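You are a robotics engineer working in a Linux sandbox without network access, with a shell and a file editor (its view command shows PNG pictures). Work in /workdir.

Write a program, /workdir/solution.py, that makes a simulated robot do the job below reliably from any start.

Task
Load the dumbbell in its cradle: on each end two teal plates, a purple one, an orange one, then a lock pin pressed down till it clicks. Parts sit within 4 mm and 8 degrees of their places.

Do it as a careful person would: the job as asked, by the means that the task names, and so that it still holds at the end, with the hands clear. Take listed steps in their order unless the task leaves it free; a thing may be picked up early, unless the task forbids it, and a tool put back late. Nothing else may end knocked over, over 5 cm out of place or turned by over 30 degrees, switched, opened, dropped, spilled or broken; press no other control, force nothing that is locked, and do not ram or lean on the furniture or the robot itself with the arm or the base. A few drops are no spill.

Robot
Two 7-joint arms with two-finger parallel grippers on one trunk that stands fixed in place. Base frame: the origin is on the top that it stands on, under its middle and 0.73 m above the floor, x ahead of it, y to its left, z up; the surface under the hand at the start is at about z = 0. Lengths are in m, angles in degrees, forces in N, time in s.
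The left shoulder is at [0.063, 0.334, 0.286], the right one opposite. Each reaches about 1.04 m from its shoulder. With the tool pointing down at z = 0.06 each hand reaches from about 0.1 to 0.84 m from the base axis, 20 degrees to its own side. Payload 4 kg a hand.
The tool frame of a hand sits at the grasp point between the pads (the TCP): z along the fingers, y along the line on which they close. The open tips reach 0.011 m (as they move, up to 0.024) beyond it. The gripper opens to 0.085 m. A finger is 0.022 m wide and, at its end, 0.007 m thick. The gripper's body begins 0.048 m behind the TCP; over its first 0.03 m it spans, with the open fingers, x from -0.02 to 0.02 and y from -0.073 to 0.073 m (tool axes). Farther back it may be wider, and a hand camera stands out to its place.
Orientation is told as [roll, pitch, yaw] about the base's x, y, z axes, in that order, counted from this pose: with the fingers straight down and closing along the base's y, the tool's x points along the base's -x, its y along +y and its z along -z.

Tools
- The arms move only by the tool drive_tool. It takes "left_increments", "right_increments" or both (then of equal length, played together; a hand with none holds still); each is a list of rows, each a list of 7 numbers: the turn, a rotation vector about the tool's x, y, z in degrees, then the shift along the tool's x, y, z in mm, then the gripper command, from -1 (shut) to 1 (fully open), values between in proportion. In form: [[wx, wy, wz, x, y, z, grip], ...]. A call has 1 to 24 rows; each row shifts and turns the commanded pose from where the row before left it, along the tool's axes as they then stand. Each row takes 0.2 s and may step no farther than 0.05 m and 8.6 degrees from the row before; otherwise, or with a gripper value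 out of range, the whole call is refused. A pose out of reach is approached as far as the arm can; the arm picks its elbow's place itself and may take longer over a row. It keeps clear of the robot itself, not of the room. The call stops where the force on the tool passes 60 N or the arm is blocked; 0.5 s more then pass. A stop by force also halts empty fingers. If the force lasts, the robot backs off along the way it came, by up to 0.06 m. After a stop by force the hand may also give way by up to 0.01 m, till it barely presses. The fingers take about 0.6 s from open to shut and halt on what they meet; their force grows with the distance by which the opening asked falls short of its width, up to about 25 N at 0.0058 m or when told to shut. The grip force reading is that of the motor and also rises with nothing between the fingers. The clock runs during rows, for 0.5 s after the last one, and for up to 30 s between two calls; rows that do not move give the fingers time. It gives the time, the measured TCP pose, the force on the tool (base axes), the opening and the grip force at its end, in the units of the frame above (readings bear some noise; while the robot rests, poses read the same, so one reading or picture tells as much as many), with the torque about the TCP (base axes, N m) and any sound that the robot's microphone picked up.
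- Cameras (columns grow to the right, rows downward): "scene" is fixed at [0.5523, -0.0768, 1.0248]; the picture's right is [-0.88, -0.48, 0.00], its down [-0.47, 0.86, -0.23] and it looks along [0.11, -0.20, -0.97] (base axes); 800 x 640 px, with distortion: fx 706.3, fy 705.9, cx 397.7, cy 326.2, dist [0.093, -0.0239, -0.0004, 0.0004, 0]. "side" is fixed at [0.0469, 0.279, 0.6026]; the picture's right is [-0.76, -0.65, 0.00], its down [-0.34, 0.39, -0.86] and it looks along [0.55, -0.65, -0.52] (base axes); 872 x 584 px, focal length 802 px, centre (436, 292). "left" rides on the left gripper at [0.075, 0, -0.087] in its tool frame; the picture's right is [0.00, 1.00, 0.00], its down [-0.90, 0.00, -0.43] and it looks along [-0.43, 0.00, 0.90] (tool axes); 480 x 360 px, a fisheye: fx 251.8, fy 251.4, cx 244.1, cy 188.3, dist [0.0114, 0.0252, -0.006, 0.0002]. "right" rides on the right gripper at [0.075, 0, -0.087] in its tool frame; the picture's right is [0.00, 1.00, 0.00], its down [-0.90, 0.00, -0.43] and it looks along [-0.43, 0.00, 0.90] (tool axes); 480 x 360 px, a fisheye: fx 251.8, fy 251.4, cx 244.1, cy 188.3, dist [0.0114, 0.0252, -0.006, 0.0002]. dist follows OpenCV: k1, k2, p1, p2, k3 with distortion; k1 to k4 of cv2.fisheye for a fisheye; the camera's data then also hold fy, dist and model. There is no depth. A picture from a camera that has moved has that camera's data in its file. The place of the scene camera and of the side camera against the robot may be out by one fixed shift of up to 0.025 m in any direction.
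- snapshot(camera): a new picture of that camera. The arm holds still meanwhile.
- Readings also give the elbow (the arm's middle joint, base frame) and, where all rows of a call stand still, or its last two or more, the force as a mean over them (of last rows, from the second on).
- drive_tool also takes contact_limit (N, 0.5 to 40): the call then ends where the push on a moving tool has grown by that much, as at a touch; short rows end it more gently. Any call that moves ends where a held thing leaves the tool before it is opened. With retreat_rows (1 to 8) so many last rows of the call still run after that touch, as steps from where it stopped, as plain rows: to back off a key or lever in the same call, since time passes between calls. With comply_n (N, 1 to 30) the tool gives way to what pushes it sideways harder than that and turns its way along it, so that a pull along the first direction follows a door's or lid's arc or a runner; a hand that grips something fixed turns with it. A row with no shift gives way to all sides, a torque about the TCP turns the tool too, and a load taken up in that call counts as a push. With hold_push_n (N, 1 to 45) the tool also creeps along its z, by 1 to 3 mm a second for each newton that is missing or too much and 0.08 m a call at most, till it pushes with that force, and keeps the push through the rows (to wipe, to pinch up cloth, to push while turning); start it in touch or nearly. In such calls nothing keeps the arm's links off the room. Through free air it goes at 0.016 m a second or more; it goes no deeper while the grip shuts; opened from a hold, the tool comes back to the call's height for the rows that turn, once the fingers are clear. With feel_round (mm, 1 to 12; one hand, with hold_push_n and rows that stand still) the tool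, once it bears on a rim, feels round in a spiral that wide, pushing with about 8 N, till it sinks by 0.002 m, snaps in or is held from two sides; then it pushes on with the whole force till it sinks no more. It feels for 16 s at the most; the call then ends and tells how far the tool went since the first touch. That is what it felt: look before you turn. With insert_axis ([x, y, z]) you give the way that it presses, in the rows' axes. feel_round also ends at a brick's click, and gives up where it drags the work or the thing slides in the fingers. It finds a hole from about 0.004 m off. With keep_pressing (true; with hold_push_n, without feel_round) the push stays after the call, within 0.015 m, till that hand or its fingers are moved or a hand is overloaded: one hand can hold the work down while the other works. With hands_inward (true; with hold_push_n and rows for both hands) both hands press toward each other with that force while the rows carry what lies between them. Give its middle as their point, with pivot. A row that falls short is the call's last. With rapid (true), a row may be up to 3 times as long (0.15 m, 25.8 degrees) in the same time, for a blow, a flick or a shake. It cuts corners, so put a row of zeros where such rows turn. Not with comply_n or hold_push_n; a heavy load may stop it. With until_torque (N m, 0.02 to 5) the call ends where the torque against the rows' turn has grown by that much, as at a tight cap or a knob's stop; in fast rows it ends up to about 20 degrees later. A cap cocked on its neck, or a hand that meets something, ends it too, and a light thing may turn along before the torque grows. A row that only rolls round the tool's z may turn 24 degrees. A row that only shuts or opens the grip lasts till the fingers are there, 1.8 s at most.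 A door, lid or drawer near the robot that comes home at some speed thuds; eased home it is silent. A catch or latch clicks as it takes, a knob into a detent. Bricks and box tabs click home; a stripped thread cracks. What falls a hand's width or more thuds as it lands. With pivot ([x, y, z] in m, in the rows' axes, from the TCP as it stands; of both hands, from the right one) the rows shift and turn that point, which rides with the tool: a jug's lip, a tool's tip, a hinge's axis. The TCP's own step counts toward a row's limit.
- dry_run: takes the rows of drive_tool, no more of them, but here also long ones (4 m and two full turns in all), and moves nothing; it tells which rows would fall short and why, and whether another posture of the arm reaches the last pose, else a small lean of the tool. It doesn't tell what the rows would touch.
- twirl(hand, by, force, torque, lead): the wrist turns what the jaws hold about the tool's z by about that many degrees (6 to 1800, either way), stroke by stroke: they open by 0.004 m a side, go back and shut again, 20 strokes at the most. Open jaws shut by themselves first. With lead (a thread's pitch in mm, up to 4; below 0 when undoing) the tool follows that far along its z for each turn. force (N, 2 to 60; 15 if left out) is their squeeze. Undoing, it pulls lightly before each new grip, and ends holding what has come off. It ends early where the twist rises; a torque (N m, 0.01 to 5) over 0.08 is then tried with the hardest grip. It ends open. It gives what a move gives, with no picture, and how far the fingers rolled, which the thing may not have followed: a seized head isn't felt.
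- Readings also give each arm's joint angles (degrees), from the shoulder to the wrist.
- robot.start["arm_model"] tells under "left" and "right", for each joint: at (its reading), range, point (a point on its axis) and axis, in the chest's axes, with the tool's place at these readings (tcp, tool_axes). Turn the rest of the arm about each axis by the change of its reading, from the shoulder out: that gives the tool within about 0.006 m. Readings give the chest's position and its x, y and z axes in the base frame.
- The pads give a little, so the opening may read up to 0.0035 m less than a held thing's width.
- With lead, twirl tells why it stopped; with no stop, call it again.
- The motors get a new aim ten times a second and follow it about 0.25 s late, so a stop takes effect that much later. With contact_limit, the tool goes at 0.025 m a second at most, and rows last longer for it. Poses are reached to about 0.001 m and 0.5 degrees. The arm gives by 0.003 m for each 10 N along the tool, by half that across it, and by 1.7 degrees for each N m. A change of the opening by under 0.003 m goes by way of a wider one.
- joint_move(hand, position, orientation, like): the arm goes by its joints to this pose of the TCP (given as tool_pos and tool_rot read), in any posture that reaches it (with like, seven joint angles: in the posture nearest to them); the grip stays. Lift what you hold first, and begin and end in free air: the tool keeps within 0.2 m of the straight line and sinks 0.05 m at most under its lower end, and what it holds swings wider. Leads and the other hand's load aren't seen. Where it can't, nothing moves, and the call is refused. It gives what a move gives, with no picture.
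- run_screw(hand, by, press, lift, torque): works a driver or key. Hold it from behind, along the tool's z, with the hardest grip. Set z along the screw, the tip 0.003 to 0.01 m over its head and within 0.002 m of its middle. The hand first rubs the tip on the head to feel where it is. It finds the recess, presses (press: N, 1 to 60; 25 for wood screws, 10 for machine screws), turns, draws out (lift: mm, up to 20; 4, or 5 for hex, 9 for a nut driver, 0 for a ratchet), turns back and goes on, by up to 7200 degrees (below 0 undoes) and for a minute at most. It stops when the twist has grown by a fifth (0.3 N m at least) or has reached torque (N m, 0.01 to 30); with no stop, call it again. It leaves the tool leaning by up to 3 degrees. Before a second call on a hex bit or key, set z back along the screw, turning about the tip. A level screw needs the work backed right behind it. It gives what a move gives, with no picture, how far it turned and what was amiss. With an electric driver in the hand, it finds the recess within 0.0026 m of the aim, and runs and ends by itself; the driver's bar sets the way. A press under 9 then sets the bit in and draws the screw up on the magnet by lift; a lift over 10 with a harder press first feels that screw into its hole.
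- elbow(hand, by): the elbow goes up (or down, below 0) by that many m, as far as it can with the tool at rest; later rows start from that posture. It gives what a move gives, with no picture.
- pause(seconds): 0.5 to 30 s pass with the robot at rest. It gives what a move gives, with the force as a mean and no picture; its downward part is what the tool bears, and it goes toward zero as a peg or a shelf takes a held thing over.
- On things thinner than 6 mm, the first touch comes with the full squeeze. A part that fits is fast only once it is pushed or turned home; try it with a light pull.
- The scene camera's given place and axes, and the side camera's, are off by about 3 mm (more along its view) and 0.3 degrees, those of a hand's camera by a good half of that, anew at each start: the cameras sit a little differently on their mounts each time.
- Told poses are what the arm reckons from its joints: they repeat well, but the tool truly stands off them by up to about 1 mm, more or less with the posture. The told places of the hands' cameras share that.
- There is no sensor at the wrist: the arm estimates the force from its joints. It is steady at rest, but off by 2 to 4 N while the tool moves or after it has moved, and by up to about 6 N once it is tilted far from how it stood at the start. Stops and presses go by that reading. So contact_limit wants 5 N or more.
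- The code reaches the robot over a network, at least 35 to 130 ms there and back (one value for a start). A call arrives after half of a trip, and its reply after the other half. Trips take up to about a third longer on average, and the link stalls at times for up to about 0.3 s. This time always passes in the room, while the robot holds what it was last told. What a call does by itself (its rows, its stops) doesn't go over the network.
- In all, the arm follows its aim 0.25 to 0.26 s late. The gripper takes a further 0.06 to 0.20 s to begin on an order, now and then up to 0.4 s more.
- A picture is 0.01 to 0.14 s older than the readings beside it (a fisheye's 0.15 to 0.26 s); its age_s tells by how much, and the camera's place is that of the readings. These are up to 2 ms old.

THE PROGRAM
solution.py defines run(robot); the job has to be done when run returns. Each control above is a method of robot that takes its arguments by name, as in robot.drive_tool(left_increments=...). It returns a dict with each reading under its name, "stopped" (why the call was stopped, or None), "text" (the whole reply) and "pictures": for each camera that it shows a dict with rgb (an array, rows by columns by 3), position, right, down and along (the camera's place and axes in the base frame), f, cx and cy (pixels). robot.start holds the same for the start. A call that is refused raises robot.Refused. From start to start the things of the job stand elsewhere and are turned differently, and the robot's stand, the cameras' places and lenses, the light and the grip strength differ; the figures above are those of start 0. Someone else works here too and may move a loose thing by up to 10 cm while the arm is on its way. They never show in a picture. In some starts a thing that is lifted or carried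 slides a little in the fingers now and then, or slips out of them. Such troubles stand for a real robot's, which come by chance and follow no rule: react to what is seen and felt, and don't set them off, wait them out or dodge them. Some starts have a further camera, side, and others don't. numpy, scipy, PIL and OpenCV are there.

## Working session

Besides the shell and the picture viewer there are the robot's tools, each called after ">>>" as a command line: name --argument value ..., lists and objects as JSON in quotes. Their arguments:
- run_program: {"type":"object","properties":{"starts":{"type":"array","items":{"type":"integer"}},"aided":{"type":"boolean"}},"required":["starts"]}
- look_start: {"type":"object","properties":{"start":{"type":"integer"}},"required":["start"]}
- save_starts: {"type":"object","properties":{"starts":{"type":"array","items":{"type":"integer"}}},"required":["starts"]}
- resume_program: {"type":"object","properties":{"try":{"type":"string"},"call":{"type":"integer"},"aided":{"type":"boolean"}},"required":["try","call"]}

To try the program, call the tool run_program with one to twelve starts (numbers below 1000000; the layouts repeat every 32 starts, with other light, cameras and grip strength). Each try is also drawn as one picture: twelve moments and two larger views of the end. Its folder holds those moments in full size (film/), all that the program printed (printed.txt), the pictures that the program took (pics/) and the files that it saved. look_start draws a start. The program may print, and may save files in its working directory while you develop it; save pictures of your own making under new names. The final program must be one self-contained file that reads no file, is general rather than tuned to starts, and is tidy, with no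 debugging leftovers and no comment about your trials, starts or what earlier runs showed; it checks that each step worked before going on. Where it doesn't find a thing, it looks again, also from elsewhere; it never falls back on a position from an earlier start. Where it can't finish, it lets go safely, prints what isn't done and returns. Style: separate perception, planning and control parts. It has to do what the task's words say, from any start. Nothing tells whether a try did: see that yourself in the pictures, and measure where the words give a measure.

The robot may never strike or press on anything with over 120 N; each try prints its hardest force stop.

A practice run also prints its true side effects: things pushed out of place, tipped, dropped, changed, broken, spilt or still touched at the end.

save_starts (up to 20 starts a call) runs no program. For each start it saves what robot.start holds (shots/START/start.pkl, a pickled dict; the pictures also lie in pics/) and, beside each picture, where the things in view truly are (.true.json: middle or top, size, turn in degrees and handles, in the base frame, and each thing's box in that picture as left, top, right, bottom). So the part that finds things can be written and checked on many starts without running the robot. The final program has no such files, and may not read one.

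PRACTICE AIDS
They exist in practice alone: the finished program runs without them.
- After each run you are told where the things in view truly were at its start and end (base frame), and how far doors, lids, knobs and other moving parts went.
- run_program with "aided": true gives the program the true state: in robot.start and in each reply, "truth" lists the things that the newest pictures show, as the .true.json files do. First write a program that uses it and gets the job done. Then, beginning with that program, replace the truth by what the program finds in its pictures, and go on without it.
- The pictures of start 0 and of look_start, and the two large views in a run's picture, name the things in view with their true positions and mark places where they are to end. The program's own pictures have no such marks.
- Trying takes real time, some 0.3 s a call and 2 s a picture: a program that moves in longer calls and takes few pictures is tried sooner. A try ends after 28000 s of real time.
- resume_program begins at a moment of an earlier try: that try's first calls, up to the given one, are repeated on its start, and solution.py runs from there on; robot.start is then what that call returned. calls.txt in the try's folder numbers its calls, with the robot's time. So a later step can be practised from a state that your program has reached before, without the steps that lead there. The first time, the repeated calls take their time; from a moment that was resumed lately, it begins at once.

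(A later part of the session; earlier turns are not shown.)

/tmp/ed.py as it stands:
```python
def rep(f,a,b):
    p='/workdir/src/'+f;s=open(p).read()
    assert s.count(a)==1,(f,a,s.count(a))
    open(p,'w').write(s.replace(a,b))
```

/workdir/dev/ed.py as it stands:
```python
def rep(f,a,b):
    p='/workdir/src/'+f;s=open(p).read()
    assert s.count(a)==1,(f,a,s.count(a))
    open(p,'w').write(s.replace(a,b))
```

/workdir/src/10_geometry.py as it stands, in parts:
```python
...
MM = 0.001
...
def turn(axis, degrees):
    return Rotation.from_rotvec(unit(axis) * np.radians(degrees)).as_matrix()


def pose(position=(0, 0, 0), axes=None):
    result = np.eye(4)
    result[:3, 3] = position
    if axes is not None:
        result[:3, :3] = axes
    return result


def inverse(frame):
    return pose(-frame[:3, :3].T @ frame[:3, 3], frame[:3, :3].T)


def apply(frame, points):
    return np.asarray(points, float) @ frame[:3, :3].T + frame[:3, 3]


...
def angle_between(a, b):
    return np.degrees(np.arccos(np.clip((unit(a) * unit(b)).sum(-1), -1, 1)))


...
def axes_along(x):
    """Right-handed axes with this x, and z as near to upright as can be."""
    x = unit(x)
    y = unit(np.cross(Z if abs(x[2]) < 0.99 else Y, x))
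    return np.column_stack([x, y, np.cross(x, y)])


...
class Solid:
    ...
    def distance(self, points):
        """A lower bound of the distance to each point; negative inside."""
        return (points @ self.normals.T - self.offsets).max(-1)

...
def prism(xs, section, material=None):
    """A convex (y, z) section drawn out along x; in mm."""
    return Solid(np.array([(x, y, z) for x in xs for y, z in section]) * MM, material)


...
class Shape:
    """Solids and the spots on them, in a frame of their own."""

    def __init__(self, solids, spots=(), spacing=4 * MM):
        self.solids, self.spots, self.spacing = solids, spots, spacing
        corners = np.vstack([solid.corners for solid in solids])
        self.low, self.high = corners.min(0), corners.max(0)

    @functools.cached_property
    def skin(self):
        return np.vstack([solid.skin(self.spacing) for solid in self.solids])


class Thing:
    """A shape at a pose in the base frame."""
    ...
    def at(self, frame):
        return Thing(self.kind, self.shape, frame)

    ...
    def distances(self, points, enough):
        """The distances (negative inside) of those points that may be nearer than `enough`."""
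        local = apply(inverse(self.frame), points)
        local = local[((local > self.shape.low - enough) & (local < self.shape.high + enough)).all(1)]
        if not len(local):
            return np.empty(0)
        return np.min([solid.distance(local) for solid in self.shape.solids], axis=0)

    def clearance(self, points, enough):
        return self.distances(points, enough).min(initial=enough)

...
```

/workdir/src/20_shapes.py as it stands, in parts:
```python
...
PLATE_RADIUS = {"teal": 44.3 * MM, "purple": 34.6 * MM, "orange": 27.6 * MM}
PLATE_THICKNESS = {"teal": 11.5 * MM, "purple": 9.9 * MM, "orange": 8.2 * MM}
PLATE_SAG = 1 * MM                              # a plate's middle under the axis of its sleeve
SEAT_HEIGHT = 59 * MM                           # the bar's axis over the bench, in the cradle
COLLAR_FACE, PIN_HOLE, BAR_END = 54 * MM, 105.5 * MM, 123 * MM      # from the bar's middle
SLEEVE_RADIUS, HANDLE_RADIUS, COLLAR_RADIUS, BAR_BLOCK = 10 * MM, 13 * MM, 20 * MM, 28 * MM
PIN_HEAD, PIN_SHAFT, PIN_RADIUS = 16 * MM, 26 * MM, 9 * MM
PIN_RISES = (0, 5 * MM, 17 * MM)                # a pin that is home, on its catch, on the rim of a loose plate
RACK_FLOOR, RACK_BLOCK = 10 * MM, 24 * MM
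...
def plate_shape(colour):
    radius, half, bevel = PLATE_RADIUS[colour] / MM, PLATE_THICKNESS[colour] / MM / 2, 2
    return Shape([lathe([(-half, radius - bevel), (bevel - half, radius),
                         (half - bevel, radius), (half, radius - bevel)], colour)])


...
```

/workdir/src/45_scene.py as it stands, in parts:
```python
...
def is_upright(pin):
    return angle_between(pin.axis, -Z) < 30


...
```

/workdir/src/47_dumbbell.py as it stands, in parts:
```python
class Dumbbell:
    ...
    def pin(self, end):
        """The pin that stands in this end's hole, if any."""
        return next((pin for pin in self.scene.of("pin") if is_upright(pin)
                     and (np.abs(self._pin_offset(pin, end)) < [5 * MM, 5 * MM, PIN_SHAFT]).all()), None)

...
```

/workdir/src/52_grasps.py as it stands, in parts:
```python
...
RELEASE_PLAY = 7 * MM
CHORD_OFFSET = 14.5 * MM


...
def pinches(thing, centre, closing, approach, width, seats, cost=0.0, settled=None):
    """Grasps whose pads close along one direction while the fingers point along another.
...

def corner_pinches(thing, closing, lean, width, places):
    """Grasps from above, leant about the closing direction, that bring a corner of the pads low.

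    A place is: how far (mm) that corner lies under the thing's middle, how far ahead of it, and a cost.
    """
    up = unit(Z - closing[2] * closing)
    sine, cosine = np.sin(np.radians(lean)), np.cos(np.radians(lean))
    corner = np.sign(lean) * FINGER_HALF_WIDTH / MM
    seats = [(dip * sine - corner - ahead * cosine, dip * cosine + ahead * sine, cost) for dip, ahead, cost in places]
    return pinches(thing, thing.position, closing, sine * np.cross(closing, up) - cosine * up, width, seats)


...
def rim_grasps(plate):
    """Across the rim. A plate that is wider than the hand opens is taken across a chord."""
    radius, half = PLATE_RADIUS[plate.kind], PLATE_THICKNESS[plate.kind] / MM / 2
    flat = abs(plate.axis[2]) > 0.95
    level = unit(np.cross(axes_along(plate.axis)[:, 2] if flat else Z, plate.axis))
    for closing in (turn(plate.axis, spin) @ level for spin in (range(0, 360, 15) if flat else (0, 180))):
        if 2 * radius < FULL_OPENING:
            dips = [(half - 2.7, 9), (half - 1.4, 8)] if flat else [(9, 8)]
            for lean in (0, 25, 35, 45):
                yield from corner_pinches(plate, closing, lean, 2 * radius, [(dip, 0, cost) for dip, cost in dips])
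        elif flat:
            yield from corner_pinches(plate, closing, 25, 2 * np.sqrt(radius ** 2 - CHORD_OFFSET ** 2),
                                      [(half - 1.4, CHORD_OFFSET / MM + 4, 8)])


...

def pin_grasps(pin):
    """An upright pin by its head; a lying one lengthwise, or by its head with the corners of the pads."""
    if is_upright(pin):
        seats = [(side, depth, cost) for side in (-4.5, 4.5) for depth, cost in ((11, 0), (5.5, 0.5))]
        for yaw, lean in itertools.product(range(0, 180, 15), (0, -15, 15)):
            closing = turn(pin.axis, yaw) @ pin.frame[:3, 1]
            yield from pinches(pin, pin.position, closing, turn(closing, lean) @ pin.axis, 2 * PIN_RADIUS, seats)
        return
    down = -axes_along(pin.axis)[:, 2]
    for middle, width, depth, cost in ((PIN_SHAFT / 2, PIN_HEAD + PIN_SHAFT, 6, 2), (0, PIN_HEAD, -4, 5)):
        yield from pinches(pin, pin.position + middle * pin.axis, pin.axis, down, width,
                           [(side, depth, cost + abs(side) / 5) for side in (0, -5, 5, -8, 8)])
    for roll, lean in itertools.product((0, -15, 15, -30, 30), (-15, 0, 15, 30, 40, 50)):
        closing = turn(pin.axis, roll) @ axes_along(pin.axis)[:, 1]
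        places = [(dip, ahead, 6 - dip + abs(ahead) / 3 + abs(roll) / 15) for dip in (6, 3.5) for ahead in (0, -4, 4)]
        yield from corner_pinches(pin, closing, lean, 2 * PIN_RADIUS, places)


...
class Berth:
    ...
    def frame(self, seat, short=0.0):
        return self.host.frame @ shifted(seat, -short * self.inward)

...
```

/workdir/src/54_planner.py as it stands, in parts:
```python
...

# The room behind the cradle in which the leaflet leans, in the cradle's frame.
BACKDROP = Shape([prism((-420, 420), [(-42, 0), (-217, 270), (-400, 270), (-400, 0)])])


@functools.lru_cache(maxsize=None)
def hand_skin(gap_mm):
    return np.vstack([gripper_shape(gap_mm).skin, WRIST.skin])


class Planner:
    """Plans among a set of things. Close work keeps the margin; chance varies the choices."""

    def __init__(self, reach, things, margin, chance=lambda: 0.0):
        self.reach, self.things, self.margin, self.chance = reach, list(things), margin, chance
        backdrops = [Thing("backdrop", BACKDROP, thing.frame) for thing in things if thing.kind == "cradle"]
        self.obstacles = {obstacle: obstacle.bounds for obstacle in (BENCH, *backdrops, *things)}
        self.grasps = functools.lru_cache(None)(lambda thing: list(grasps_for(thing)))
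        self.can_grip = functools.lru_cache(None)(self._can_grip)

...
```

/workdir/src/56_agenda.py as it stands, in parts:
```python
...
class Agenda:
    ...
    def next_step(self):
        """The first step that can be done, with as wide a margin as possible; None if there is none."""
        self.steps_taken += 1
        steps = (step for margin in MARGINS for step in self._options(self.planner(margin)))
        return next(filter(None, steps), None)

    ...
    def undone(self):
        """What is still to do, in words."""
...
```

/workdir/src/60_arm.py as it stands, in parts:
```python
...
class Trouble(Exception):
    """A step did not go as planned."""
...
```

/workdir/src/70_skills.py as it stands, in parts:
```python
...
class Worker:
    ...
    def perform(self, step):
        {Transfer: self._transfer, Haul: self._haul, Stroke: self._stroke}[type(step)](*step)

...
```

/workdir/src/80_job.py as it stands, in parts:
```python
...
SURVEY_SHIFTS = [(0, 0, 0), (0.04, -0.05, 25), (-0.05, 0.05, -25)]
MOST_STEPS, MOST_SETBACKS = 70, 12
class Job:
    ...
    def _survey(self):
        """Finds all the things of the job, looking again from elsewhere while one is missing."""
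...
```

```bash
cd /workdir; cat src/70_skills.py src/80_job.py; cat dev/trace.py dev/build.py
```

```text
# ======================================================================================
# Control, part 2: carrying out the steps, and checking each
# ======================================================================================

STILL_ROWS = 3
TOUCH_FORCE, HAUL_FORCE = 10, 30
SEATING_OVERRUN = 3 * MM
EMPTY_STEP, LOADED_STEP = 45 * MM, 22 * MM
# Where a way in is tried, one try after the other: how far (mm) beside the seat, in two directions.
NUDGES = ((0, 0), (1.8, 0), (-1.8, 0), (0, 1.5), (0, -1.5), (3.5, 0), (-3.5, 0))


class Worker:
    """Does the agenda's steps with one arm and keeps the scene up to date."""

    def __init__(self, arm, scene, agenda):
        self.arm, self.reach, self.scene, self.agenda = arm, arm.reach, scene, agenda
        self.taken = None               # the thing in the fingers, its grasp and the frame that it came from

    def perform(self, step):
        {Transfer: self._transfer, Haul: self._haul, Stroke: self._stroke}[type(step)](*step)

    # ---- getting about and looking

    def _follow(self, route, opening):
        if route is None:
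            raise Trouble("there is no free way for the hand")
        self.arm.move(route[0])
        self.arm.opening = opening
        self.arm.move(*route[1:-1], step=LOADED_STEP if self.taken else EMPTY_STEP)
        self.arm.move(route[-1], rest=STILL_ROWS)

    def travel(self, tool, opening, planner=None):
        if self.taken:
            raise Trouble("the hand is not free")
        self._follow((planner or self.agenda.planner()).route(self.arm.aim, tool, opening), opening)

    def look_from(self, sights, planner=None):
        """Pictures for the sights (target, yaw, slant, distance) that the hand can take safely."""
        planner, views = planner or self.agenda.planner(), []
        for tool in (planner.vantage(*sight) for sight in sights):
            if tool is not None:
                self.travel(tool, FULL_OPENING, planner)
                views.append(self.arm.look())
        return views

    def examine_bar(self, slant):
        """Looks at the bar from both its sides. Returns whether that showed its roll."""
        bar = self.scene.one("bar")
        views = self.look_from([(bar.position, bearing(bar.axis) + side, slant, 0.22) for side in (90, 270)])
        clear = bool(views) and self.scene.examine_bar(views)
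        Dumbbell(self.scene).square_up()
        return clear

    def _check(self, thing, view):
        """Refits a thing that should stand in view, with what it stands on or carries."""
        dumbbell = Dumbbell(self.scene)
        if dumbbell.seated and thing in (dumbbell.bar, *dumbbell.parts()):
            gone = thing in dumbbell.refit([view], [] if thing is dumbbell.bar else [thing])
        else:
            load = self.scene.riders(thing) if thing.kind == "rack" else []
            gone = thing not in (BENCH, dumbbell.cradle) and self.scene.confirm(thing, [view], load=load) is False
        if gone:
            raise Trouble(f"the {name_of(thing)} is not where it should be")

    # ---- gripping

    def _descend(self, tool):
        if self.arm.feel(self.reach.backed(tool, 0.6 * HOVER), tool, force=TOUCH_FORCE) > 2.5 * MM:
            raise Trouble("the fingers met something on their way down")

    def _take(self, thing, grasp):
        self.travel(self.reach.backed(thing.frame @ grasp.stance, HOVER), grasp.opening)
        self._check(thing, self.arm.look())
        if not self.agenda.planner(-MM).can_grip(thing, grasp):
            raise Trouble(f"the {name_of(thing)} lies too badly for this grip")
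        self._descend(thing.frame @ grasp.stance)
        self.arm.set_opening(0)
        if abs(self.arm.gap + MM - grasp.width) > 3.5 * MM:
            self.arm.set_opening(grasp.opening)
            raise Trouble(f"the fingers did not close on the {name_of(thing)}")

    def _withdraw(self):
        self.arm.move(self.reach.backed(self.arm.aim, RETREAT), step=15 * MM, rest=STILL_ROWS)

    def _let_go(self, opening):
        self.arm.set_opening(opening)
        self.taken = None
        self._withdraw()

    def _grasp_as_seen(self, thing, grasp, view):
        """The grasp, corrected for how the thing now sits in the fingers."""
        thing.frame = self.arm.tool @ inverse(grasp.hold)
        if self.arm.gap < grasp.width / 2 or self.scene.confirm_held(thing, self.arm.tool, [view]) is False:
            raise Trouble(f"the {name_of(thing)} is not in the fingers as it should be")
        return grasp.holding(thing, self.arm.tool)

    # ---- the steps

    def _transfer(self, thing, grasp, placement):
        self._take(thing, grasp)
        rack, grip = self.scene.rack_of(thing), self.arm.aim
        self.taken = thing, grasp, grip @ inverse(grasp.hold)
        self.arm.move(self.agenda.planner().lifted(grip), step=10 * MM, rest=STILL_ROWS)
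        view = self.arm.look()
        self._grasp_as_seen(thing, grasp, view)
        if rack and self.scene.confirm(rack, [view], load=[r for r in self.scene.riders(rack) if r is not thing]) is False:
            self.arm.feel(grip, force=TOUCH_FORCE)
            self._let_go(grasp.opening)
            raise Trouble(f"the rack came along with the {name_of(thing)}")
        self._deliver(thing, grasp, placement)

    def _deliver(self, thing, grasp, placement):
        """Carries the held thing to its berth and lets it go there."""
        self._follow(self.agenda.planner().carry(thing, grasp.holding(thing, self.arm.tool), self.arm.aim, placement), 0)
        berth, seat = placement.berth, placement.seat
        short = self._insert(thing, grasp, berth, seat)
        self._let_go(grasp.width + RELEASE_PLAY)
        thing.frame = berth.resting(seat, short)
        if thing.kind == "bar":
            self.examine_bar(35)
        else:
            self._check(thing, self.arm.look())

    def _insert(self, thing, grasp, berth, seat):
        """Takes the held thing into its seat. Returns how far short of the seat it is."""
        for first, second in NUDGES:
            view = self.arm.look()
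            seen = self._grasp_as_seen(thing, grasp, view)
            self._check(berth.host, view)
            plans = (self.agenda.planner(margin).placement(thing, seen, berth, seat) for margin in MARGINS)
            placement = next(filter(None, plans), None)
            if placement is None:
                raise Trouble(f"the {name_of(thing)} sits too badly in the fingers")
            aimed = placement.short or -SEATING_OVERRUN
            nudged = shifted(seat, (first * np.cross(berth.inward, Y) + second * Y) * MM)
            start, goal = (berth.frame(nudged, short) @ seen.hold for short in (berth.lead, aimed))
            self.arm.move(start, step=10 * MM, rest=2)
            self.arm.trim()
            short = aimed + self.arm.feel(goal, force=berth.force, step=3 * MM)
            if self.arm.gap < grasp.width / 2:
                raise Trouble(f"the {name_of(thing)} slipped out of the fingers")
            if short <= berth.slack + berth.grace:
                return short
            self.arm.move(start, step=10 * MM, rest=STILL_ROWS)
        raise Trouble(f"the {name_of(thing)} would not go into its place")

    def _haul(self, rack, grasp, goal):
        self.agenda.note_haul(rack)
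        self._take(rack, grasp)
        start = self.arm.tool
        short = self.arm.feel(goal @ grasp.stance, force=HAUL_FORCE)
        displace([rack, *self.scene.riders(rack)], shifted(rack.frame, (self.arm.tool - start)[:3, 3] * [1, 1, 0]))
        self._let_go(grasp.opening)
        self._check(rack, self.arm.look())
        if short > 10 * MM:
            raise Trouble("the rack would not slide")

    def _stroke(self, thing, home, opening, start, end, force):
        self.travel(self.reach.backed(start, HOVER), opening)
        self._descend(start)
        short = self.arm.feel(end, force=force, step=3 * MM)
        clicked = self.arm.heard_click or short < PRESS_OVERRUN + 1.5 * MM
        self.arm.move(shifted(self.arm.aim, 5 * MM * unit((start - end)[:3, 3])), step=5 * MM)
        self._withdraw()
        if thing.kind == "pin":
            if not clicked:
                raise Trouble("the pin did not click home")
            self.scene.clicked.append(thing)
        thing.frame = home
        self._check(thing, self.arm.look())

    # ---- after a setback

    def _still_holds(self):
        return self.taken and self.arm.gap > self.taken[1].width / 2

    def put_back(self):
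        """Takes what the hand still holds back to a safe place, and gets the hand clear."""
        if not self._still_holds():
            return self._let_go(self.arm.gap + RELEASE_PLAY)
        thing, grasp, origin = self.taken
        thing.frame = self.arm.tool @ inverse(grasp.hold)
        way_back = self.agenda.way_back(thing, grasp.holding(thing, self.arm.tool), origin)
        if way_back is None:
            raise Trouble(f"there is no way back for the {name_of(thing)}")
        return self._deliver(*way_back)

    def put_down(self):
        """Lowers what the hand holds onto whatever lies under it, and lets go."""
        if self._still_holds():
            self.arm.feel(shifted(self.arm.aim, -self.arm.aim[2, 3] * Z), force=TOUCH_FORCE)
        self._let_go(self.arm.gap + RELEASE_PLAY)
# ======================================================================================
# The job
# ======================================================================================

IDLE_PLACE = (0.35, 0.35, 0.38)
SAFE_HEIGHT = 0.33
# Poses of the working hand that leave the scene camera a free view of the bench.
PARKING_POSES = [pose((0.27, -0.36, SAFE_HEIGHT), downward(90)), pose((0.30, -0.12, SAFE_HEIGHT), downward(90))]
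WORK_AREA = ((0.33, -0.7), (0.8, 0.0))
# What the hand's camera looks at, from the cradle: x, y, the tool's yaw, the slant and the distance.
SURVEY_SIGHTS = [(-0.15, 0.12, 90, 22, 0.33), (0.15, 0.12, 90, 22, 0.33), (0.0, 0.10, 180, 12, 0.30),
                 (0.19, 0.18, 270, 15, 0.31), (0.0, 0.16, 270, 20, 0.33), (-0.19, 0.18, 270, 15, 0.31)]
SURVEY_AREA = ((-0.42, -0.12), (0.36, 0.42))
SURVEY_SHIFTS = [(0, 0, 0), (0.04, -0.05, 25), (-0.05, 0.05, -25)]
MOST_STEPS, MOST_SETBACKS = 70, 12


class Job:
    """Looks, plans and works till the dumbbell is loaded or nothing more can be done."""

    def __init__(self, robot):
        self.robot, self.scene = robot, Scene()
        self.idle_arm, self.arm = Arm(robot, "left"), Arm(robot, "right")
        self.agenda = Agenda(self.arm.reach, self.scene)
        self.worker = Worker(self.arm, self.scene, self.agenda)
        self.shifts = itertools.cycle(SURVEY_SHIFTS)

    def _make_room(self):
        self.idle_arm.move(pose(IDLE_PLACE, self.idle_arm.aim[:3, :3]), step=45 * MM)
        self.arm.move(shifted(self.arm.aim, max(SAFE_HEIGHT - self.arm.aim[2, 3], 0) * Z))
        self.arm.raise_elbow()

    def _sight_cradle(self):
        """The cradle as the scene camera shows it, which is only roughly in its place."""
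        for parking in PARKING_POSES:
            self.arm.move(parking, step=45 * MM)
            view = View(self.robot.snapshot(camera="scene")["pictures"]["scene"], Camera())
            for frame, rating in Search([view], *WORK_AREA).candidates("cradle", 3)[:1]:
                if rating >= KIT["cradle"][1]:
                    return make("cradle", frame if frame[0, 0] > 0 else turned(frame, Z, 180))
        raise Trouble("the cradle is not in sight")

    def _survey(self):
        """Finds all the things of the job, looking again from elsewhere while one is missing."""
        known_bars = self.scene.of("bar")
        for _ in SURVEY_SHIFTS:
            cradle = self.scene.one("cradle") if self.scene.of("cradle") else self._sight_cradle()
            planner = Planner(self.arm.reach, self.scene.things or [cradle], MARGINS[0])
            dx, dy, twist = next(self.shifts)
            views = self.worker.look_from([(cradle.position + (x + dx, y + dy, 0), yaw + twist, slant, distance)
                                           for x, y, yaw, slant, distance in SURVEY_SIGHTS], planner)
            self.scene.update(views, *(cradle.position[:2] + corner for corner in SURVEY_AREA))
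            if not self.scene.missing():
                break
        if not (self.scene.of("cradle") and self.scene.of("bar")):
            raise Trouble("not found: " + ", ".join(self.scene.missing()))
        if self.scene.of("bar") != known_bars:
            if not self.scene.examine_bar(views) or Dumbbell(self.scene).roll > 15:
                self.worker.examine_bar(45)
        Dumbbell(self.scene).square_up()

    def _work(self):
        """Does steps till there is none left that a fresh survey bears out."""
        self._survey()
        surveyed = True
        while self.agenda.steps_taken < MOST_STEPS:
            step = self.agenda.next_step()
            if step:
                self.worker.perform(step)
            elif not surveyed:
                self._survey()
            elif self.agenda.undone():
                raise Trouble("no way was found to go on")
            else:
                return
            surveyed = not step

    def _succeeds(self, action):
        try:
            action()
            return True
        except (Trouble, self.robot.Refused) as trouble:
            print(f"Setback: {trouble}.")
            self.agenda.setbacks += 1
            return False

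    def run(self):
        """Returns what is not done, in words."""
        self._succeeds(self._make_room)
        while self.agenda.setbacks < MOST_SETBACKS and not self._succeeds(self._work):
            if not self._succeeds(self.worker.put_back):
                self._succeeds(self.worker.put_down)
        self._succeeds(lambda: self.worker.travel(PARKING_POSES[0], FULL_OPENING))
        return self.agenda.undone()


def run(robot):
    undone = Job(robot).run()
    print("Not done: " + "; ".join(undone) + "." if undone else "The dumbbell is loaded and locked.")
def _wrap(cls,name,before=None,after=None):
    f=getattr(cls,name)
    def g(self,*a,**k):
        c=before(self,*a,**k) if before else None
        r=f(self,*a,**k)
        if after: after(self,r,c,*a,**k)
        return r
    setattr(cls,name,g)
def _mm(v): return np.round(np.asarray(v)*1e3,1).tolist()
_KINDS={'large weight plate':'teal','medium weight plate':'purple','small weight plate':'orange','dumbbell bar':'bar','lock pin':'pin','bar rest':'rest','plate rack':'rack'}
def _err(t):
    T=_SHOTS[-1].get('truth') if _SHOTS else None
    c=[x for x in T or [] if _KINDS.get(x['name'])==t.kind]
    if not c: return ''
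    m=t.position+{'pin':.013*t.axis,'rest':.0185*Z,'rack':.019*Z}.get(t.kind,0)
    x=min(c,key=lambda x:np.linalg.norm(m-x['centre']))
    return 'err %s tilt %s'%(_mm(m-x['centre']),x['tilt'])
def _ydesc(r,t): return 'y%.0f l%.0f'%(r._lean_and_yaw(t)[1],lean_of(t))
def _b_perform(self,step):
    t=step[0];d=''
    if isinstance(step,Transfer):
        p=step.placement;d='-> %s %s|%s short %.0f cost %.1f'%(p.berth.host.kind,_ydesc(self.reach,t.frame@step.grasp.stance),_ydesc(self.reach,p.berth.frame(p.seat)@step.grasp.hold),p.short*1e3,step.grasp.cost)
    _log('STEP',type(step).__name__,t.kind,_mm(t.position),d,'cpu %.0f'%_tm.process_time())
    _NOTES.append(('step',len(_SHOTS),[(x.kind,x.frame.copy()) for x in self.scene.things],self.arm.camera.correction.copy(),list(self.agenda.rack_homes)))
_wrap(Worker,'perform',_b_perform)
def _b_confirm(self,t,views,*a,**k):
    _NOTES.append(('confirm',len(_SHOTS),[(x.kind,x.frame.copy()) for x in self.things],views[0].camera.correction.copy(),self.things.index(t)));return t.frame.copy()
def _a_confirm(self,r,c,t,views,*a,**k):
    sh,L=agreement(t,views,self.without(t))
    _log('    confirm',t.kind,r,'a%.2f/%.0f'%(sh,L),'moved',_mm(t.position-c[:3,3]),'%.1fdeg'%separation(c,t.frame)[1],_err(t))
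_wrap(Scene,'confirm',_b_confirm,_a_confirm)
def _a_update(self,r,c,views,*a):
    _log('SURVEY missing',self.missing(),' | '.join('%s %s %s'%(t.kind,np.round(t.position*1e3).astype(int).tolist(),('ax%s'%t.axis.round(2).tolist()) if t.kind in('pin','bar') else '') for t in self.things),'cpu %.0f'%_tm.process_time())
    _NOTES.append(('survey',len(_SHOTS),[(x.kind,x.frame.copy()) for x in self.things],views[0].camera.correction.copy(),len(views)))
_wrap(Scene,'update',None,_a_update)
_wrap(Scene,'examine_bar',None,lambda self,r,c,*a:_log('    examine_bar',r,'roll %.0f'%Dumbbell(self).roll,'offset',_mm(Dumbbell(self).offset),_err(self.one('bar'))))
_wrap(Arm,'feel',None,lambda self,r,c,*a,**k:_log('    feel short %.1f'%(r*1e3)))
MOST_SETBACKS=4
import glob,sys
parts=[open(f).read().strip('\n') for f in sorted(glob.glob('/workdir/src/*.py'))]
s='\n\n\n'.join(parts)+'\n'
for f in sys.argv[1:]:
    if f!='--dev': s+='\n'+open(f).read()
if '--dev' in sys.argv: s+=open('/workdir/dev/hooks.py').read()
open('/workdir/solution.py','w').write(s)
compile(s,'solution.py','exec');print(len(s.split('\n')),'lines')
```

```bash
cd /workdir; cat > /tmp/e1.py <<'EOF'
exec(open('/workdir/dev/ed.py').read())
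rep('10_geometry.py','''    """Solids and the spots on them, in a frame of their own."""

    def __init__(self, solids, spots=(), spacing=4 * MM):
        self.solids, self.spots, self.spacing = solids, spots, spacing
''','''    """Solids and the spots on them, in a frame of their own. A bore of some radius may run along x."""

    def __init__(self, solids, spots=(), spacing=4 * MM, bore=-np.inf):
        self.solids, self.spots, self.spacing, self.bore = solids, spots, spacing, bore
''')
rep('10_geometry.py','''        return np.min([solid.distance(local) for solid in self.shape.solids], axis=0)
''','''        nearest = np.min([solid.distance(local) for solid in self.shape.solids], axis=0)
        return np.maximum(nearest, self.shape.bore - np.hypot(local[:, 1], local[:, 2]))
''')
rep('20_shapes.py','''(half - bevel, radius), (half, radius - bevel)], colour)])''','''(half - bevel, radius), (half, radius - bevel)], colour)], bore=BORE_RADIUS)''')
rep('20_shapes.py','''PLATE_SAG = 1 * MM                              # a plate's middle under the axis of its sleeve
''','''BORE_RADIUS = 11 * MM
PLATE_SAG = 1 * MM                              # a plate's middle under the axis of its sleeve
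''')
rep('20_shapes.py','''PIN_HEAD, PIN_SHAFT, PIN_RADIUS = 16 * MM, 26 * MM, 9 * MM
''','''PIN_HEAD, PIN_SHAFT, PIN_RADIUS, SHAFT_RADIUS = 16 * MM, 26 * MM, 9 * MM, 2.3 * MM
''')
rep('52_grasps.py','''CHORD_OFFSET = 14.5 * MM
''','''BORE_DIP = 7 * MM                   # how deep the corner of a finger fits into a plate's bore
''')
rep('52_grasps.py','''def corner_pinches(thing, closing, lean, width, places):
    """Grasps from above, leant about the closing direction, that bring a corner of the pads low.

    A place is: how far (mm) that corner lies under the thing's middle, how far ahead of it, and a cost.
''','''def corner_pinches(thing, centre, closing, lean, width, places):
    """Grasps from above, leant about the closing direction, that bring a corner of the pads low.

    A place is: how far (mm) that corner lies under the centre, how far ahead of it, and a cost.
''')
rep('52_grasps.py','''    return pinches(thing, thing.position, closing, sine''','''    return pinches(thing, centre, closing, sine''')
rep('52_grasps.py','''    """Across the rim. A plate that is wider than the hand opens is taken across a chord."""''','''    """Across the rim; from the rim to the bore if a plate that lies flat is wider than the hand opens."""''')
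rep('52_grasps.py','''            dips = [(half - 2.7, 9), (half - 1.4, 8)] if flat else [(9, 8)]
            for lean in (0, 25, 35, 45):
                yield from corner_pinches(plate, closing, lean, 2 * radius, [(dip, 0, cost) for dip, cost in dips])
        elif flat:
            yield from corner_pinches(plate, closing, 25, 2 * np.sqrt(radius ** 2 - CHORD_OFFSET ** 2),
                                      [(half - 1.4, CHORD_OFFSET / MM + 4, 8)])
''','''            places = [(half - 2.7, 0, 9), (half - 1.4, 0, 8)] if flat else [(9, 0, 8)]
            for lean in (0, 25, 35, 45):
                yield from corner_pinches(plate, plate.position, closing, lean, 2 * radius, places)
        elif flat:
            inner = np.sqrt(BORE_RADIUS ** 2 - BORE_DIP ** 2)
            for lean in (-45, 45):
                yield from corner_pinches(plate, plate.position + (radius + inner) / 2 * closing, closing, lean,
                                          radius - inner, [(BORE_DIP / MM - half, 0, 8)])
''')
rep('52_grasps.py','''def pin_grasps(pin):
    """An upright pin by its head; a lying one lengthwise, or by its head with the corners of the pads."""
    if is_upright(pin):
        seats = [(side, depth, cost) for side in (-4.5, 4.5) for depth, cost in ((11, 0), (5.5, 0.5))]
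        for yaw, lean in itertools.product(range(0, 180, 15), (0, -15, 15)):
            closing = turn(pin.axis, yaw) @ pin.frame[:3, 1]
            yield from pinches(pin, pin.position, closing, turn(closing, lean) @ pin.axis, 2 * PIN_RADIUS, seats)
        return
    down = -axes_along(pin.axis)[:, 2]
''','''def upright_pin_grasps(pin):
    """By its head."""
    seats = [(side, depth, cost) for side in (-4.5, 4.5) for depth, cost in ((11, 0), (5.5, 0.5))]
    for yaw, lean in itertools.product(range(0, 180, 15), (0, -15, 15)):
        closing = turn(pin.axis, yaw) @ pin.frame[:3, 1]
        yield from pinches(pin, pin.position, closing, turn(closing, lean) @ pin.axis, 2 * PIN_RADIUS, seats)


def inverted_pin_grasps(pin):
    """By its shaft, aslant, so that it can be laid down."""
    for yaw in range(0, 360, 15):
        closing = turn(pin.axis, yaw) @ pin.frame[:3, 1]
        yield from pinches(pin, pin.position + 24 * MM * pin.axis, closing, turn(closing, 40) @ -pin.axis,
                           2 * SHAFT_RADIUS, [(side, 4, 0) for side in (-6.5, 6.5)])


def lying_pin_grasps(pin):
    """Lengthwise, or by its head with the corners of the pads."""
    down = -axes_along(pin.axis)[:, 2]
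''')
rep('52_grasps.py','''        yield from corner_pinches(pin, closing, lean, 2 * PIN_RADIUS, places)
''','''        yield from corner_pinches(pin, pin.position, closing, lean, 2 * PIN_RADIUS, places)


def pin_grasps(pin):
    if is_upright(pin):
        return upright_pin_grasps(pin)
    return inverted_pin_grasps(pin) if angle_between(pin.axis, Z) < 30 else lying_pin_grasps(pin)
''')
rep('54_planner.py','''BACKDROP = Shape([prism((-420, 420), [(-42, 0), (-217, 270), (-400, 270), (-400, 0)])])

''','''BACKDROP = Shape([prism((-420, 420), [(-42, 0), (-217, 270), (-400, 270), (-400, 0)])])


def backdrop(cradle, things):
    """The room that is kept free for the leaflet. It begins behind any part that has rolled into it."""
    room = Thing("backdrop", BACKDROP, cradle.frame)
    depths = [-room.clearance(thing.skin, 0) for thing in things if thing.kind in ("pin", *PLATE_RADIUS)]
    return room.at(cradle.frame @ pose(-max(depths, default=0) * Y))

''')
rep('54_planner.py','''[Thing("backdrop", BACKDROP, thing.frame) for thing in things if thing.kind == "cradle"]''','''[backdrop(thing, things) for thing in things if thing.kind == "cradle"]''')
rep('80_job.py','''        surveyed = True
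        while self.agenda.steps_taken < MOST_STEPS:
            step = self.agenda.next_step()
            if step:
                self.worker.perform(step)
            elif not surveyed:
                self._survey()
            elif self.agenda.undone():
                raise Trouble("no way was found to go on")
            else:
                return
            surveyed = not step
''','''        surveys = 1
        while self.agenda.steps_taken < MOST_STEPS:
            step = self.agenda.next_step()
            if step:
                self.worker.perform(step)
                surveys = 0
            elif surveys < (len(SURVEY_SHIFTS) if self.agenda.undone() else 1):
                self._survey()
                surveys += 1
            else:
                return
''')
rep('80_job.py','SURVEY_AREA = ((-0.42, -0.12), (0.36, 0.42))','SURVEY_AREA = ((-0.42, -0.2), (0.36, 0.42))')
EOF
python3 /tmp/e1.py; cat dev/t_drop.py; cat dev/t_plan.py; cat dev/lib.py
```

```text
# offline: plans for dropped plates. t_drop.py
exec(open('/workdir/dev/lib.py').read())
import time
R=pickle.load(open('/workdir/v/truth_scenes.pkl','rb'))
def desc(r,t): 
    l,y=r._lean_and_yaw(t);return 'y%.0f l%.0f'%(y,lean_of(t))
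def one(a):
    s,index,end,rel,axis=a
    sc=Scene();sc.things=[make(k,f) for k,f in R[s][0]];c=sc.one('cradle');bar=sc.one('bar');bar.frame=shifted(c.frame,SEAT_HEIGHT*Z)
    free=sc.of(*PLATE_RADIUS)
    def take(k,e):
        p=min([p for p in free if p.kind==k],key=lambda p:-e*p.position[0]);free.remove(p);return p
    for i in range(index+1):
        for e in ENDS:
            if i<index or e<end: take(LOADING_ORDER[i],e).frame=bar.frame@pose([e*plate_place(i),0,-PLATE_SAG])
    p=take(LOADING_ORDER[index],end);k=p.kind
    p.frame=pose(c.position+np.r_[rel[:2],rel[2]]*MM+(PLATE_THICKNESS[k]/2 if axis[2]>.9 else PLATE_RADIUS[k])*Z,axes_along(np.array(axis,float)))
    reach=Reach(load(s),'right');ag=Agenda(reach,sc);out=[]
    for n in range(3):
        t0=time.time();st=ag.next_step();dt=time.time()-t0
        if not isinstance(st,Transfer): out.append('%s [%.0fs]'%(type(st).__name__,dt));break
        q=st.placement;f=q.berth.frame(q.seat,q.short)
        out.append('%s%s>%s(%s|%s sh%.0f c%.1f w%.0f)[%.0fs]'%(st.thing.kind,'*'*(st.thing is p),q.berth.host.kind,desc(reach,st.thing.frame@st.grasp.stance),desc(reach,f@st.grasp.hold),q.short*1e3,st.grasp.cost,st.grasp.width*1e3,dt))
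        st.thing.frame=f
        if q.berth.host.kind=='bar' and st.thing is p: break
    print(a,' '.join(out),flush=True)
J=[(22,i,e,(e*136,0,0),(1,0,0)) for i in (1,2,3) for e in (-1,1)]+[(22,i,e,(e*170,60,0),(0,0,1)) for i in (1,2,3) for e in (-1,1)]
if __name__=='__main__':
    from multiprocessing import Pool
    with Pool(2) as P: P.map(one,J,1)
exec(open('/workdir/dev/lib.py').read())
import time
R=pickle.load(open('/workdir/v/truth_scenes.pkl','rb'))
def desc(r,t): 
    l,y=r._lean_and_yaw(t);return 'y%.0f l%.0f s%.0f'%(y,lean_of(t),np.linalg.norm(r.span(t))*1e3)
def one(a):
    s,sign=a
    sc=Scene();sc.things=[make(k,f) for k,f in R[s][0]]
    if not sc.of('rest'): sc.things.append(make('rest',pose([.54,-.285,0])))
    bar=sc.one('bar');t=R[s][1][0]
    if t>20: bar.frame=turned(bar.frame,bar.axis,sign*t)
    reach=Reach(load(s),'right');ag=Agenda(reach,sc);out=[];T0=time.time();here=pose([.4,-.3,.25],downward(180))
    for n in range(45):
        t0=time.time();st=None
        for m in MARGINS:
            st=next(filter(None,ag._options(ag.planner(m))),None)
            if st: break
        dt=time.time()-t0
        if st is None: break
        flag=(' M%.1f'%(m*1e3) if m<.002 else '')+(' [%.0fs]'%dt if dt>2.5 else '')
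        P=ag.planner()
        if isinstance(st,Transfer):
            p=st.placement;a=st.thing.frame@st.grasp.stance;f=p.berth.frame(p.seat,p.short)
            if not P.route(here,reach.backed(a,HOVER),st.grasp.opening): flag+=' NOROUTE'
            txt='%s>%s(%s|%s sh%.0f c%.1f)'%(st.thing.kind,p.berth.host.kind,desc(reach,a),desc(reach,f@st.grasp.hold),p.short*1e3,st.grasp.cost)
            here=reach.backed(f@st.grasp.hold,RETREAT)
            st.thing.frame=f
            if st.thing.kind=='pin' and p.berth.host.kind!='bench': st.thing.frame=p.berth.frame(p.seat,.005*(p.berth.host.kind=='bar'))
            if st.thing.kind=='bar' and Dumbbell(sc).seated: st.thing.frame=shifted(sc.one('cradle').frame,SEAT_HEIGHT*Z)
            if st.thing.kind in PLATE_RADIUS and not VERB and not flag: txt=st.thing.kind[0]+'%.0f'%(lean_of(a)/10)
            elif not VERB and not flag and max(lean_of(a),lean_of(f@st.grasp.hold))<5 and st.grasp.cost<1: txt='%s>%s'%(st.thing.kind,p.berth.host.kind)
        elif isinstance(st,Haul):
            d=st.goal[:3,3]-st.rack.position;txt='HAUL%s'%(d[:2]*1e3).round();a=st.rack.frame@st.grasp.stance
            if not P.route(here,reach.backed(a,HOVER),st.grasp.opening): flag+=' NOROUTE'
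            if not ag.rack_homes: ag.rack_homes.append(st.rack.frame)
            for x in [*sc.riders(st.rack),st.rack]: x.frame=shifted(x.frame,d)
            here=reach.backed(shifted(a,d),RETREAT)
        else:
            if not P.route(here,reach.backed(st.start,HOVER),st.opening): flag+=' NOROUTE'
            D=Dumbbell(sc);here=reach.backed(st.end,HOVER);txt='.' if not flag else '.(%s)'%desc(reach,st.start)
            for e in ENDS:
                if st.thing in D.plates(e): st.thing.frame=shifted(st.thing.frame,-e*D.looseness(e)*D.bar.axis)
                if st.thing is D.pin(e): st.thing.frame=shifted(st.thing.frame,-D.pin_rise(e)*Z);sc.clicked.append(st.thing)
        out.append(txt+flag)
    print(s,sign,'t%.0f'%(time.time()-T0),'UNDONE %s'%ag.undone()[:2] if ag.undone() else 'ok',' '.join(out),flush=True)
VERB='-v' in sys.argv
S=[int(x) for x in sys.argv[1:] if x!='-v'] or range(32)
from multiprocessing import Pool
J=[(s,g) for s in S for g in ((1,-1) if R[s][1][0]>20 else (1,))]
if len(J)==1:
    import cProfile,pstats;cProfile.run("one(J[0])","/tmp/prof");pstats.Stats("/tmp/prof").sort_stats("cumtime").print_stats(22)
else:
    with Pool(2) as P: P.map(one,J,1)
import sys,glob,pickle,json,os
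sys.path.insert(0,'/workdir/dev')
for f in sorted(glob.glob('/workdir/src/*.py')):
    exec(compile(open(f).read(),f,'exec'))
from mont import mont
from cam import load,truth
def tool_of(st,h='right'):
    return pose(st[h+'_tool_pos'],Rotation.from_euler('xyz',st[h+'_tool_rot'],degrees=True).as_matrix()@np.diag([-1.,1,-1]))
def shots(run): return pickle.load(open(glob.glob(f'/workdir/runs/{run}*/shots.pkl')[0],'rb'))
def img(v,s=1):
    im=np.clip(v.rgb[:,:,::-1]*190,0,255).astype(np.uint8)
    return cv2.resize(im,None,fx=s,fy=s,interpolation=cv2.INTER_CUBIC) if s!=1 else im.copy()
def dots(im,px,s,col,r=1):
    for p in px:
        if np.all(np.abs(p)<1e4): cv2.circle(im,tuple(np.round(((p+.5)*s-.5)*16).astype(int).tolist()),int(r*16),col,-1,cv2.LINE_AA,4)
def wire(im,v,t,s,col=(0,255,0),hide=True):
    for so in t.shape.solids:
        if len(so.normals)<14: P=so._along_edges(slice(None),1.5*MM)[0]
        else: P=so.outline(apply(inverse(t.frame),v.eye),1.5*MM)[0]
        P=apply(t.frame,P)
        if hide and len(P): P=P[v.sees(P,[t])]
        dots(im,v.project(P),s,col,.7)
    for sp in t.shape.spots:
        dots(im,v.project(apply(t.frame,sp.outline(apply(inverse(t.frame),v.eye),MM)[0])),s,(0,255,255),.7)
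def orthov(v,frame,x0,x1,y0,y1,res=.2,grid=10):
    xs=np.arange(x0,x1,res);ys=np.arange(y1,y0,-res);A,B=np.meshgrid(xs,ys)
    px=v.project(apply(frame,np.stack([A,B,0*A],-1)*MM)).astype(np.float32)
    im=cv2.remap(img(v),px,None,cv2.INTER_CUBIC)
    im=(255*(im/255.)**.7).astype(np.uint8)
    o=im.copy()
    for g in np.arange(np.ceil(x0/grid)*grid,x1,grid):
        c=int(round((g-x0)/res));o[:,min(c,o.shape[1]-1)]=(0,255,0)
    for g in np.arange(np.ceil(y0/grid)*grid,y1,grid):
        r=int(round((y1-g)/res));o[min(r,o.shape[0]-1)]=(0,255,0)
    im=cv2.addWeighted(im,.7,o,.3,0)
    for g in np.arange(np.ceil(x0/grid)*grid,x1,grid): cv2.putText(im,'%d'%g,(int((g-x0)/res)-8,10),0,.35,(0,255,255))
    for g in np.arange(np.ceil(y0/grid)*grid,y1,grid): cv2.putText(im,'%d'%g,(0,int((y1-g)/res)+3),0,.35,(0,255,255))
    return im
def run_shots(name): return pickle.load(open(f'/workdir/runs/{name}/shots.pkl','rb'))
def hand_views(S,cam=None):
    cam=cam or Camera()
    return [View(p,cam,[Thing('gripper',gripper_shape(round(p['state']['right_finger_gap']*1e3)),tool_of(p['state']))]) for p in S if p['cam']=='right']
KINDS={'large weight plate':'teal','medium weight plate':'purple','small weight plate':'orange','dumbbell bar':'bar','lock pin':'pin','bar rest':'rest','plate rack':'rack'}
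def centre_of(t):
    return t.position+{'pin':.013*t.axis,'rest':.0185*Z,'rack':.019*Z}.get(t.kind,0)
def err_to(t,T):
    c=[x for x in T if KINDS.get(x['name'])==t.kind]
    if not c: return np.full(3,np.nan),None
    x=min(c,key=lambda x:np.linalg.norm(centre_of(t)-x['centre']));return (centre_of(t)-x['centre'])*1e3,x
def notes(name): return pickle.load(open(f'/workdir/runs/{name}/notes.pkl','rb'))
def view_of(p,corr=None):
    cam=Camera()
    if corr is not None: cam.correction=corr.copy()
    return View(p,cam,[Thing('gripper',gripper_shape(round(p['state']['right_finger_gap']*1e3)),tool_of(p['state']))])
def scene_of(L):
    sc=Scene();sc.things=[make(k,f.copy()) for k,f in L];return sc
def show(v,things,others,s=2,reach=4,im=None):
    im=img(v,s) if im is None else im
    for t in things:
        o=Outline(t,v,others,reach)
        dots(im,o.pixels,s,(0,255,0),.9);dots(im,o.pixels[~o.found],s,(0,0,255),1.1);dots(im,o.targets[o.found],s,(255,0,255),.7)
    return im
```

```bash
cd /workdir; export OMP_NUM_THREADS=1 OPENBLAS_NUM_THREADS=1; cat > /tmp/e2.py <<'EOF'
exec(open('/workdir/dev/ed.py').read())
s=open('/workdir/src/54_planner.py').read()
a=s.index('# The room behind the cradle in which');b=s.index('@functools.lru_cache(maxsize=None)\ndef hand_skin')
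s=s[:a]+'''# The room behind the cradle in which the leaflet leans, and where its foot is, from the cradle's middle.
BACKDROP_FOOT, BACKDROP_SLOPE = -42 * MM, 0.65
BACKDROP = Shape([prism((-420, 420), [(0, 0), (-270 * BACKDROP_SLOPE, 270), (-360, 270), (-360, 0)])])


def backdrop(cradle, things):
    """The room that is kept free for the leaflet. It begins behind any part that has rolled that far."""
    feet = [(apply(inverse(cradle.frame), thing.skin) @ (Y + BACKDROP_SLOPE * Z)).min()
            for thing in things if thing.kind in ("pin", *PLATE_RADIUS)]
    return Thing("backdrop", BACKDROP, cradle.frame @ pose(min([BACKDROP_FOOT, *feet]) * Y))


'''+s[b:]
open('/workdir/src/54_planner.py','w').write(s)
EOF
python3 /tmp/e2.py; sed -i 's/^J=.*/J=[(22,i,e,(e*170,60,0),(0,0,1)) for i in (1,2,3) for e in (-1,1)]+[(22,1,e,(e*160,-50,0),(0,0,1)) for e in (-1,1)]+[(22,1,e,(e*140,-70,0),(1,0,0)) for e in (-1,1)]/' dev/t_drop.py; time python3 dev/t_drop.py
```

```text
(22, 1, -1, (-170, 60, 0), (0, 0, 1)) teal>bar(y269 l0|y270 l0 sh20 c0.0 w12)[5s] Stroke [0s]
(22, 2, -1, (-170, 60, 0), (0, 0, 1)) purple*>bench(y225 l45|y133 l52 sh3 c9.0 w69)[4s] purple*>bar(y210 l20|y270 l5 sh20 c0.0 w10)[0s]
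(22, 2, 1, (170, 60, 0), (0, 0, 1)) purple*>bench(y270 l35|y128 l56 sh0 c9.0 w69)[2s] purple*>bar(y210 l0|y270 l5 sh20 c0.0 w10)[0s]
(22, 3, -1, (-170, 60, 0), (0, 0, 1)) orange>bar(y269 l10|y270 l0 sh20 c0.0 w8)[6s] Stroke [0s]
(22, 3, 1, (170, 60, 0), (0, 0, 1)) orange*>bench(y270 l35|y128 l56 sh3 c9.0 w55)[2s] orange*>bar(y210 l0|y270 l5 sh20 c0.0 w8)[0s]
(22, 1, -1, (-160, -50, 0), (0, 0, 1)) teal>bar(y269 l0|y270 l0 sh20 c0.0 w12)[5s] Stroke [0s]
(22, 1, 1, (170, 60, 0), (0, 0, 1)) teal*>bench(y105 l45|y300 l45 sh0 c9.0 w36)[27s] teal*>bar(y210 l0|y270 l5 sh20 c0.0 w12)[0s]
(22, 1, -1, (-140, -70, 0), (1, 0, 0)) teal*>bar(y270 l10|y270 l0 sh20 c0.0 w12)[0s]
(22, 1, 1, (140, -70, 0), (1, 0, 0)) teal*>bar(y270 l0|y270 l0 sh20 c0.0 w12)[0s]
(22, 1, 1, (160, -50, 0), (0, 0, 1)) teal*>bench(y90 l45|y306 l47 sh0 c9.0 w36)[27s] teal*>bar(y210 l0|y270 l5 sh20 c0.0 w12)[0s]
real	0m51.377s
user	1m17.518s
sys	0m0.918s
```

```bash
cd /workdir
python3 dev/build.py --dev; cat dev/hooks.py; cat dev/lg.sh
```

```text
2358 lines

# ---- dev hooks ----
import pickle as _pk, time as _tm, builtins as _bi, traceback as _tb
_SHOTS=[]; _LOG=[]; _NOTES=[]
def _log(*a):
    _LOG.append(' '.join(str(x) for x in a))
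    try:
        with open('log.txt','a') as f: f.write(_LOG[-1]+'\n')
    except Exception: pass
def print(*a,**k): _log('>>',*a); _bi.print(*a,**k)
class _Spy:
    def __init__(s,r):
        s._r=r; s.start=r.start; s.Refused=r.Refused; s.state=r.start; s.n=0
        if 'arm_model' not in r.start: s.start['arm_model']=_pk.load(open('/workdir/shots/0/start.pkl','rb'))['arm_model']
    def __getattr__(s,name):
        f=getattr(s._r,name)
        def g(**k):
            r=f(**k); s.n+=1
            if name=='snapshot':
                p=dict(r['pictures'][k['camera']]);p['cam']=k['camera'];p['tag']='%d:%d'%(len(_SHOTS),s.n)
                p['state']={a:b for a,b in s.state.items() if a not in('pictures','arm_model')};p['truth']=r.get('truth')
                _SHOTS.append(p); _log('  [%d] shot %d %s'%(s.n,len(_SHOTS)-1,k['camera']))
            elif name!='dry_run':
                s.state=r; h='left' if 'left_increments' in k or k.get('hand')=='left' else 'right'
                o={a:b for a,b in k.items() if 'incr' not in a}
                known=('time_s','left','right','chest')
                extra=[l for l in r['text'].split('\n') if not l.startswith(known)]
                more={a:b for a,b in r.items() if not a.startswith(known+('stopped','text','pictures','truth'))}
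                _log('  [%d] %s'%(s.n,name[:5]),len(k.get(h+'_increments',[])),o or '','t',r['time_s'],np.round(np.array(r[h+'_tool_pos'])*1e3,1).tolist(),r[h+'_tool_rot'],'F',r[h+'_wrist_force'],'gap',round(r[h+'_finger_gap']*1e3,1),r[h+'_finger_force'],'q',[round(q) for q in r[h+'_joint angles']],*extra,more or '')
            return r
        return g
import os as _os
if _os.path.exists('/workdir/dev/trace.py'): exec(open('/workdir/dev/trace.py').read())
_run=run
def run(robot):
    t=_tm.time()
    try: _run(_Spy(robot))
    except Exception:
        _log(_tb.format_exc()); _bi.print(_tb.format_exc()[-500:])
    finally:
        _pk.dump(_SHOTS,open('shots.pkl','wb')); _pk.dump(_NOTES,open('notes.pkl','wb')); print('real %.0f s, cpu %.0f s'%(_tm.time()-t,_tm.process_time()))
#!/bin/bash
# compact log: lg.sh RUN [from] [to]
grep -v "^  \[[0-9]*\] shot" /workdir/runs/$1/log.txt | awk '!/^  \[[0-9]+\] drive/ || /stopped|lick|ound|hold_push/' | sed -E "s/q \[[^]]*\]//; s/the commanded pose now lies.*got//; s/the force on the tool changed by as much as was asked/CONTACT/; s/\(right hand\)//; s/    confirm/ c/; s/, /,/g" | cut -c1-${W:-200} | sed -n "${2:-1},${3:-9999}p"
```

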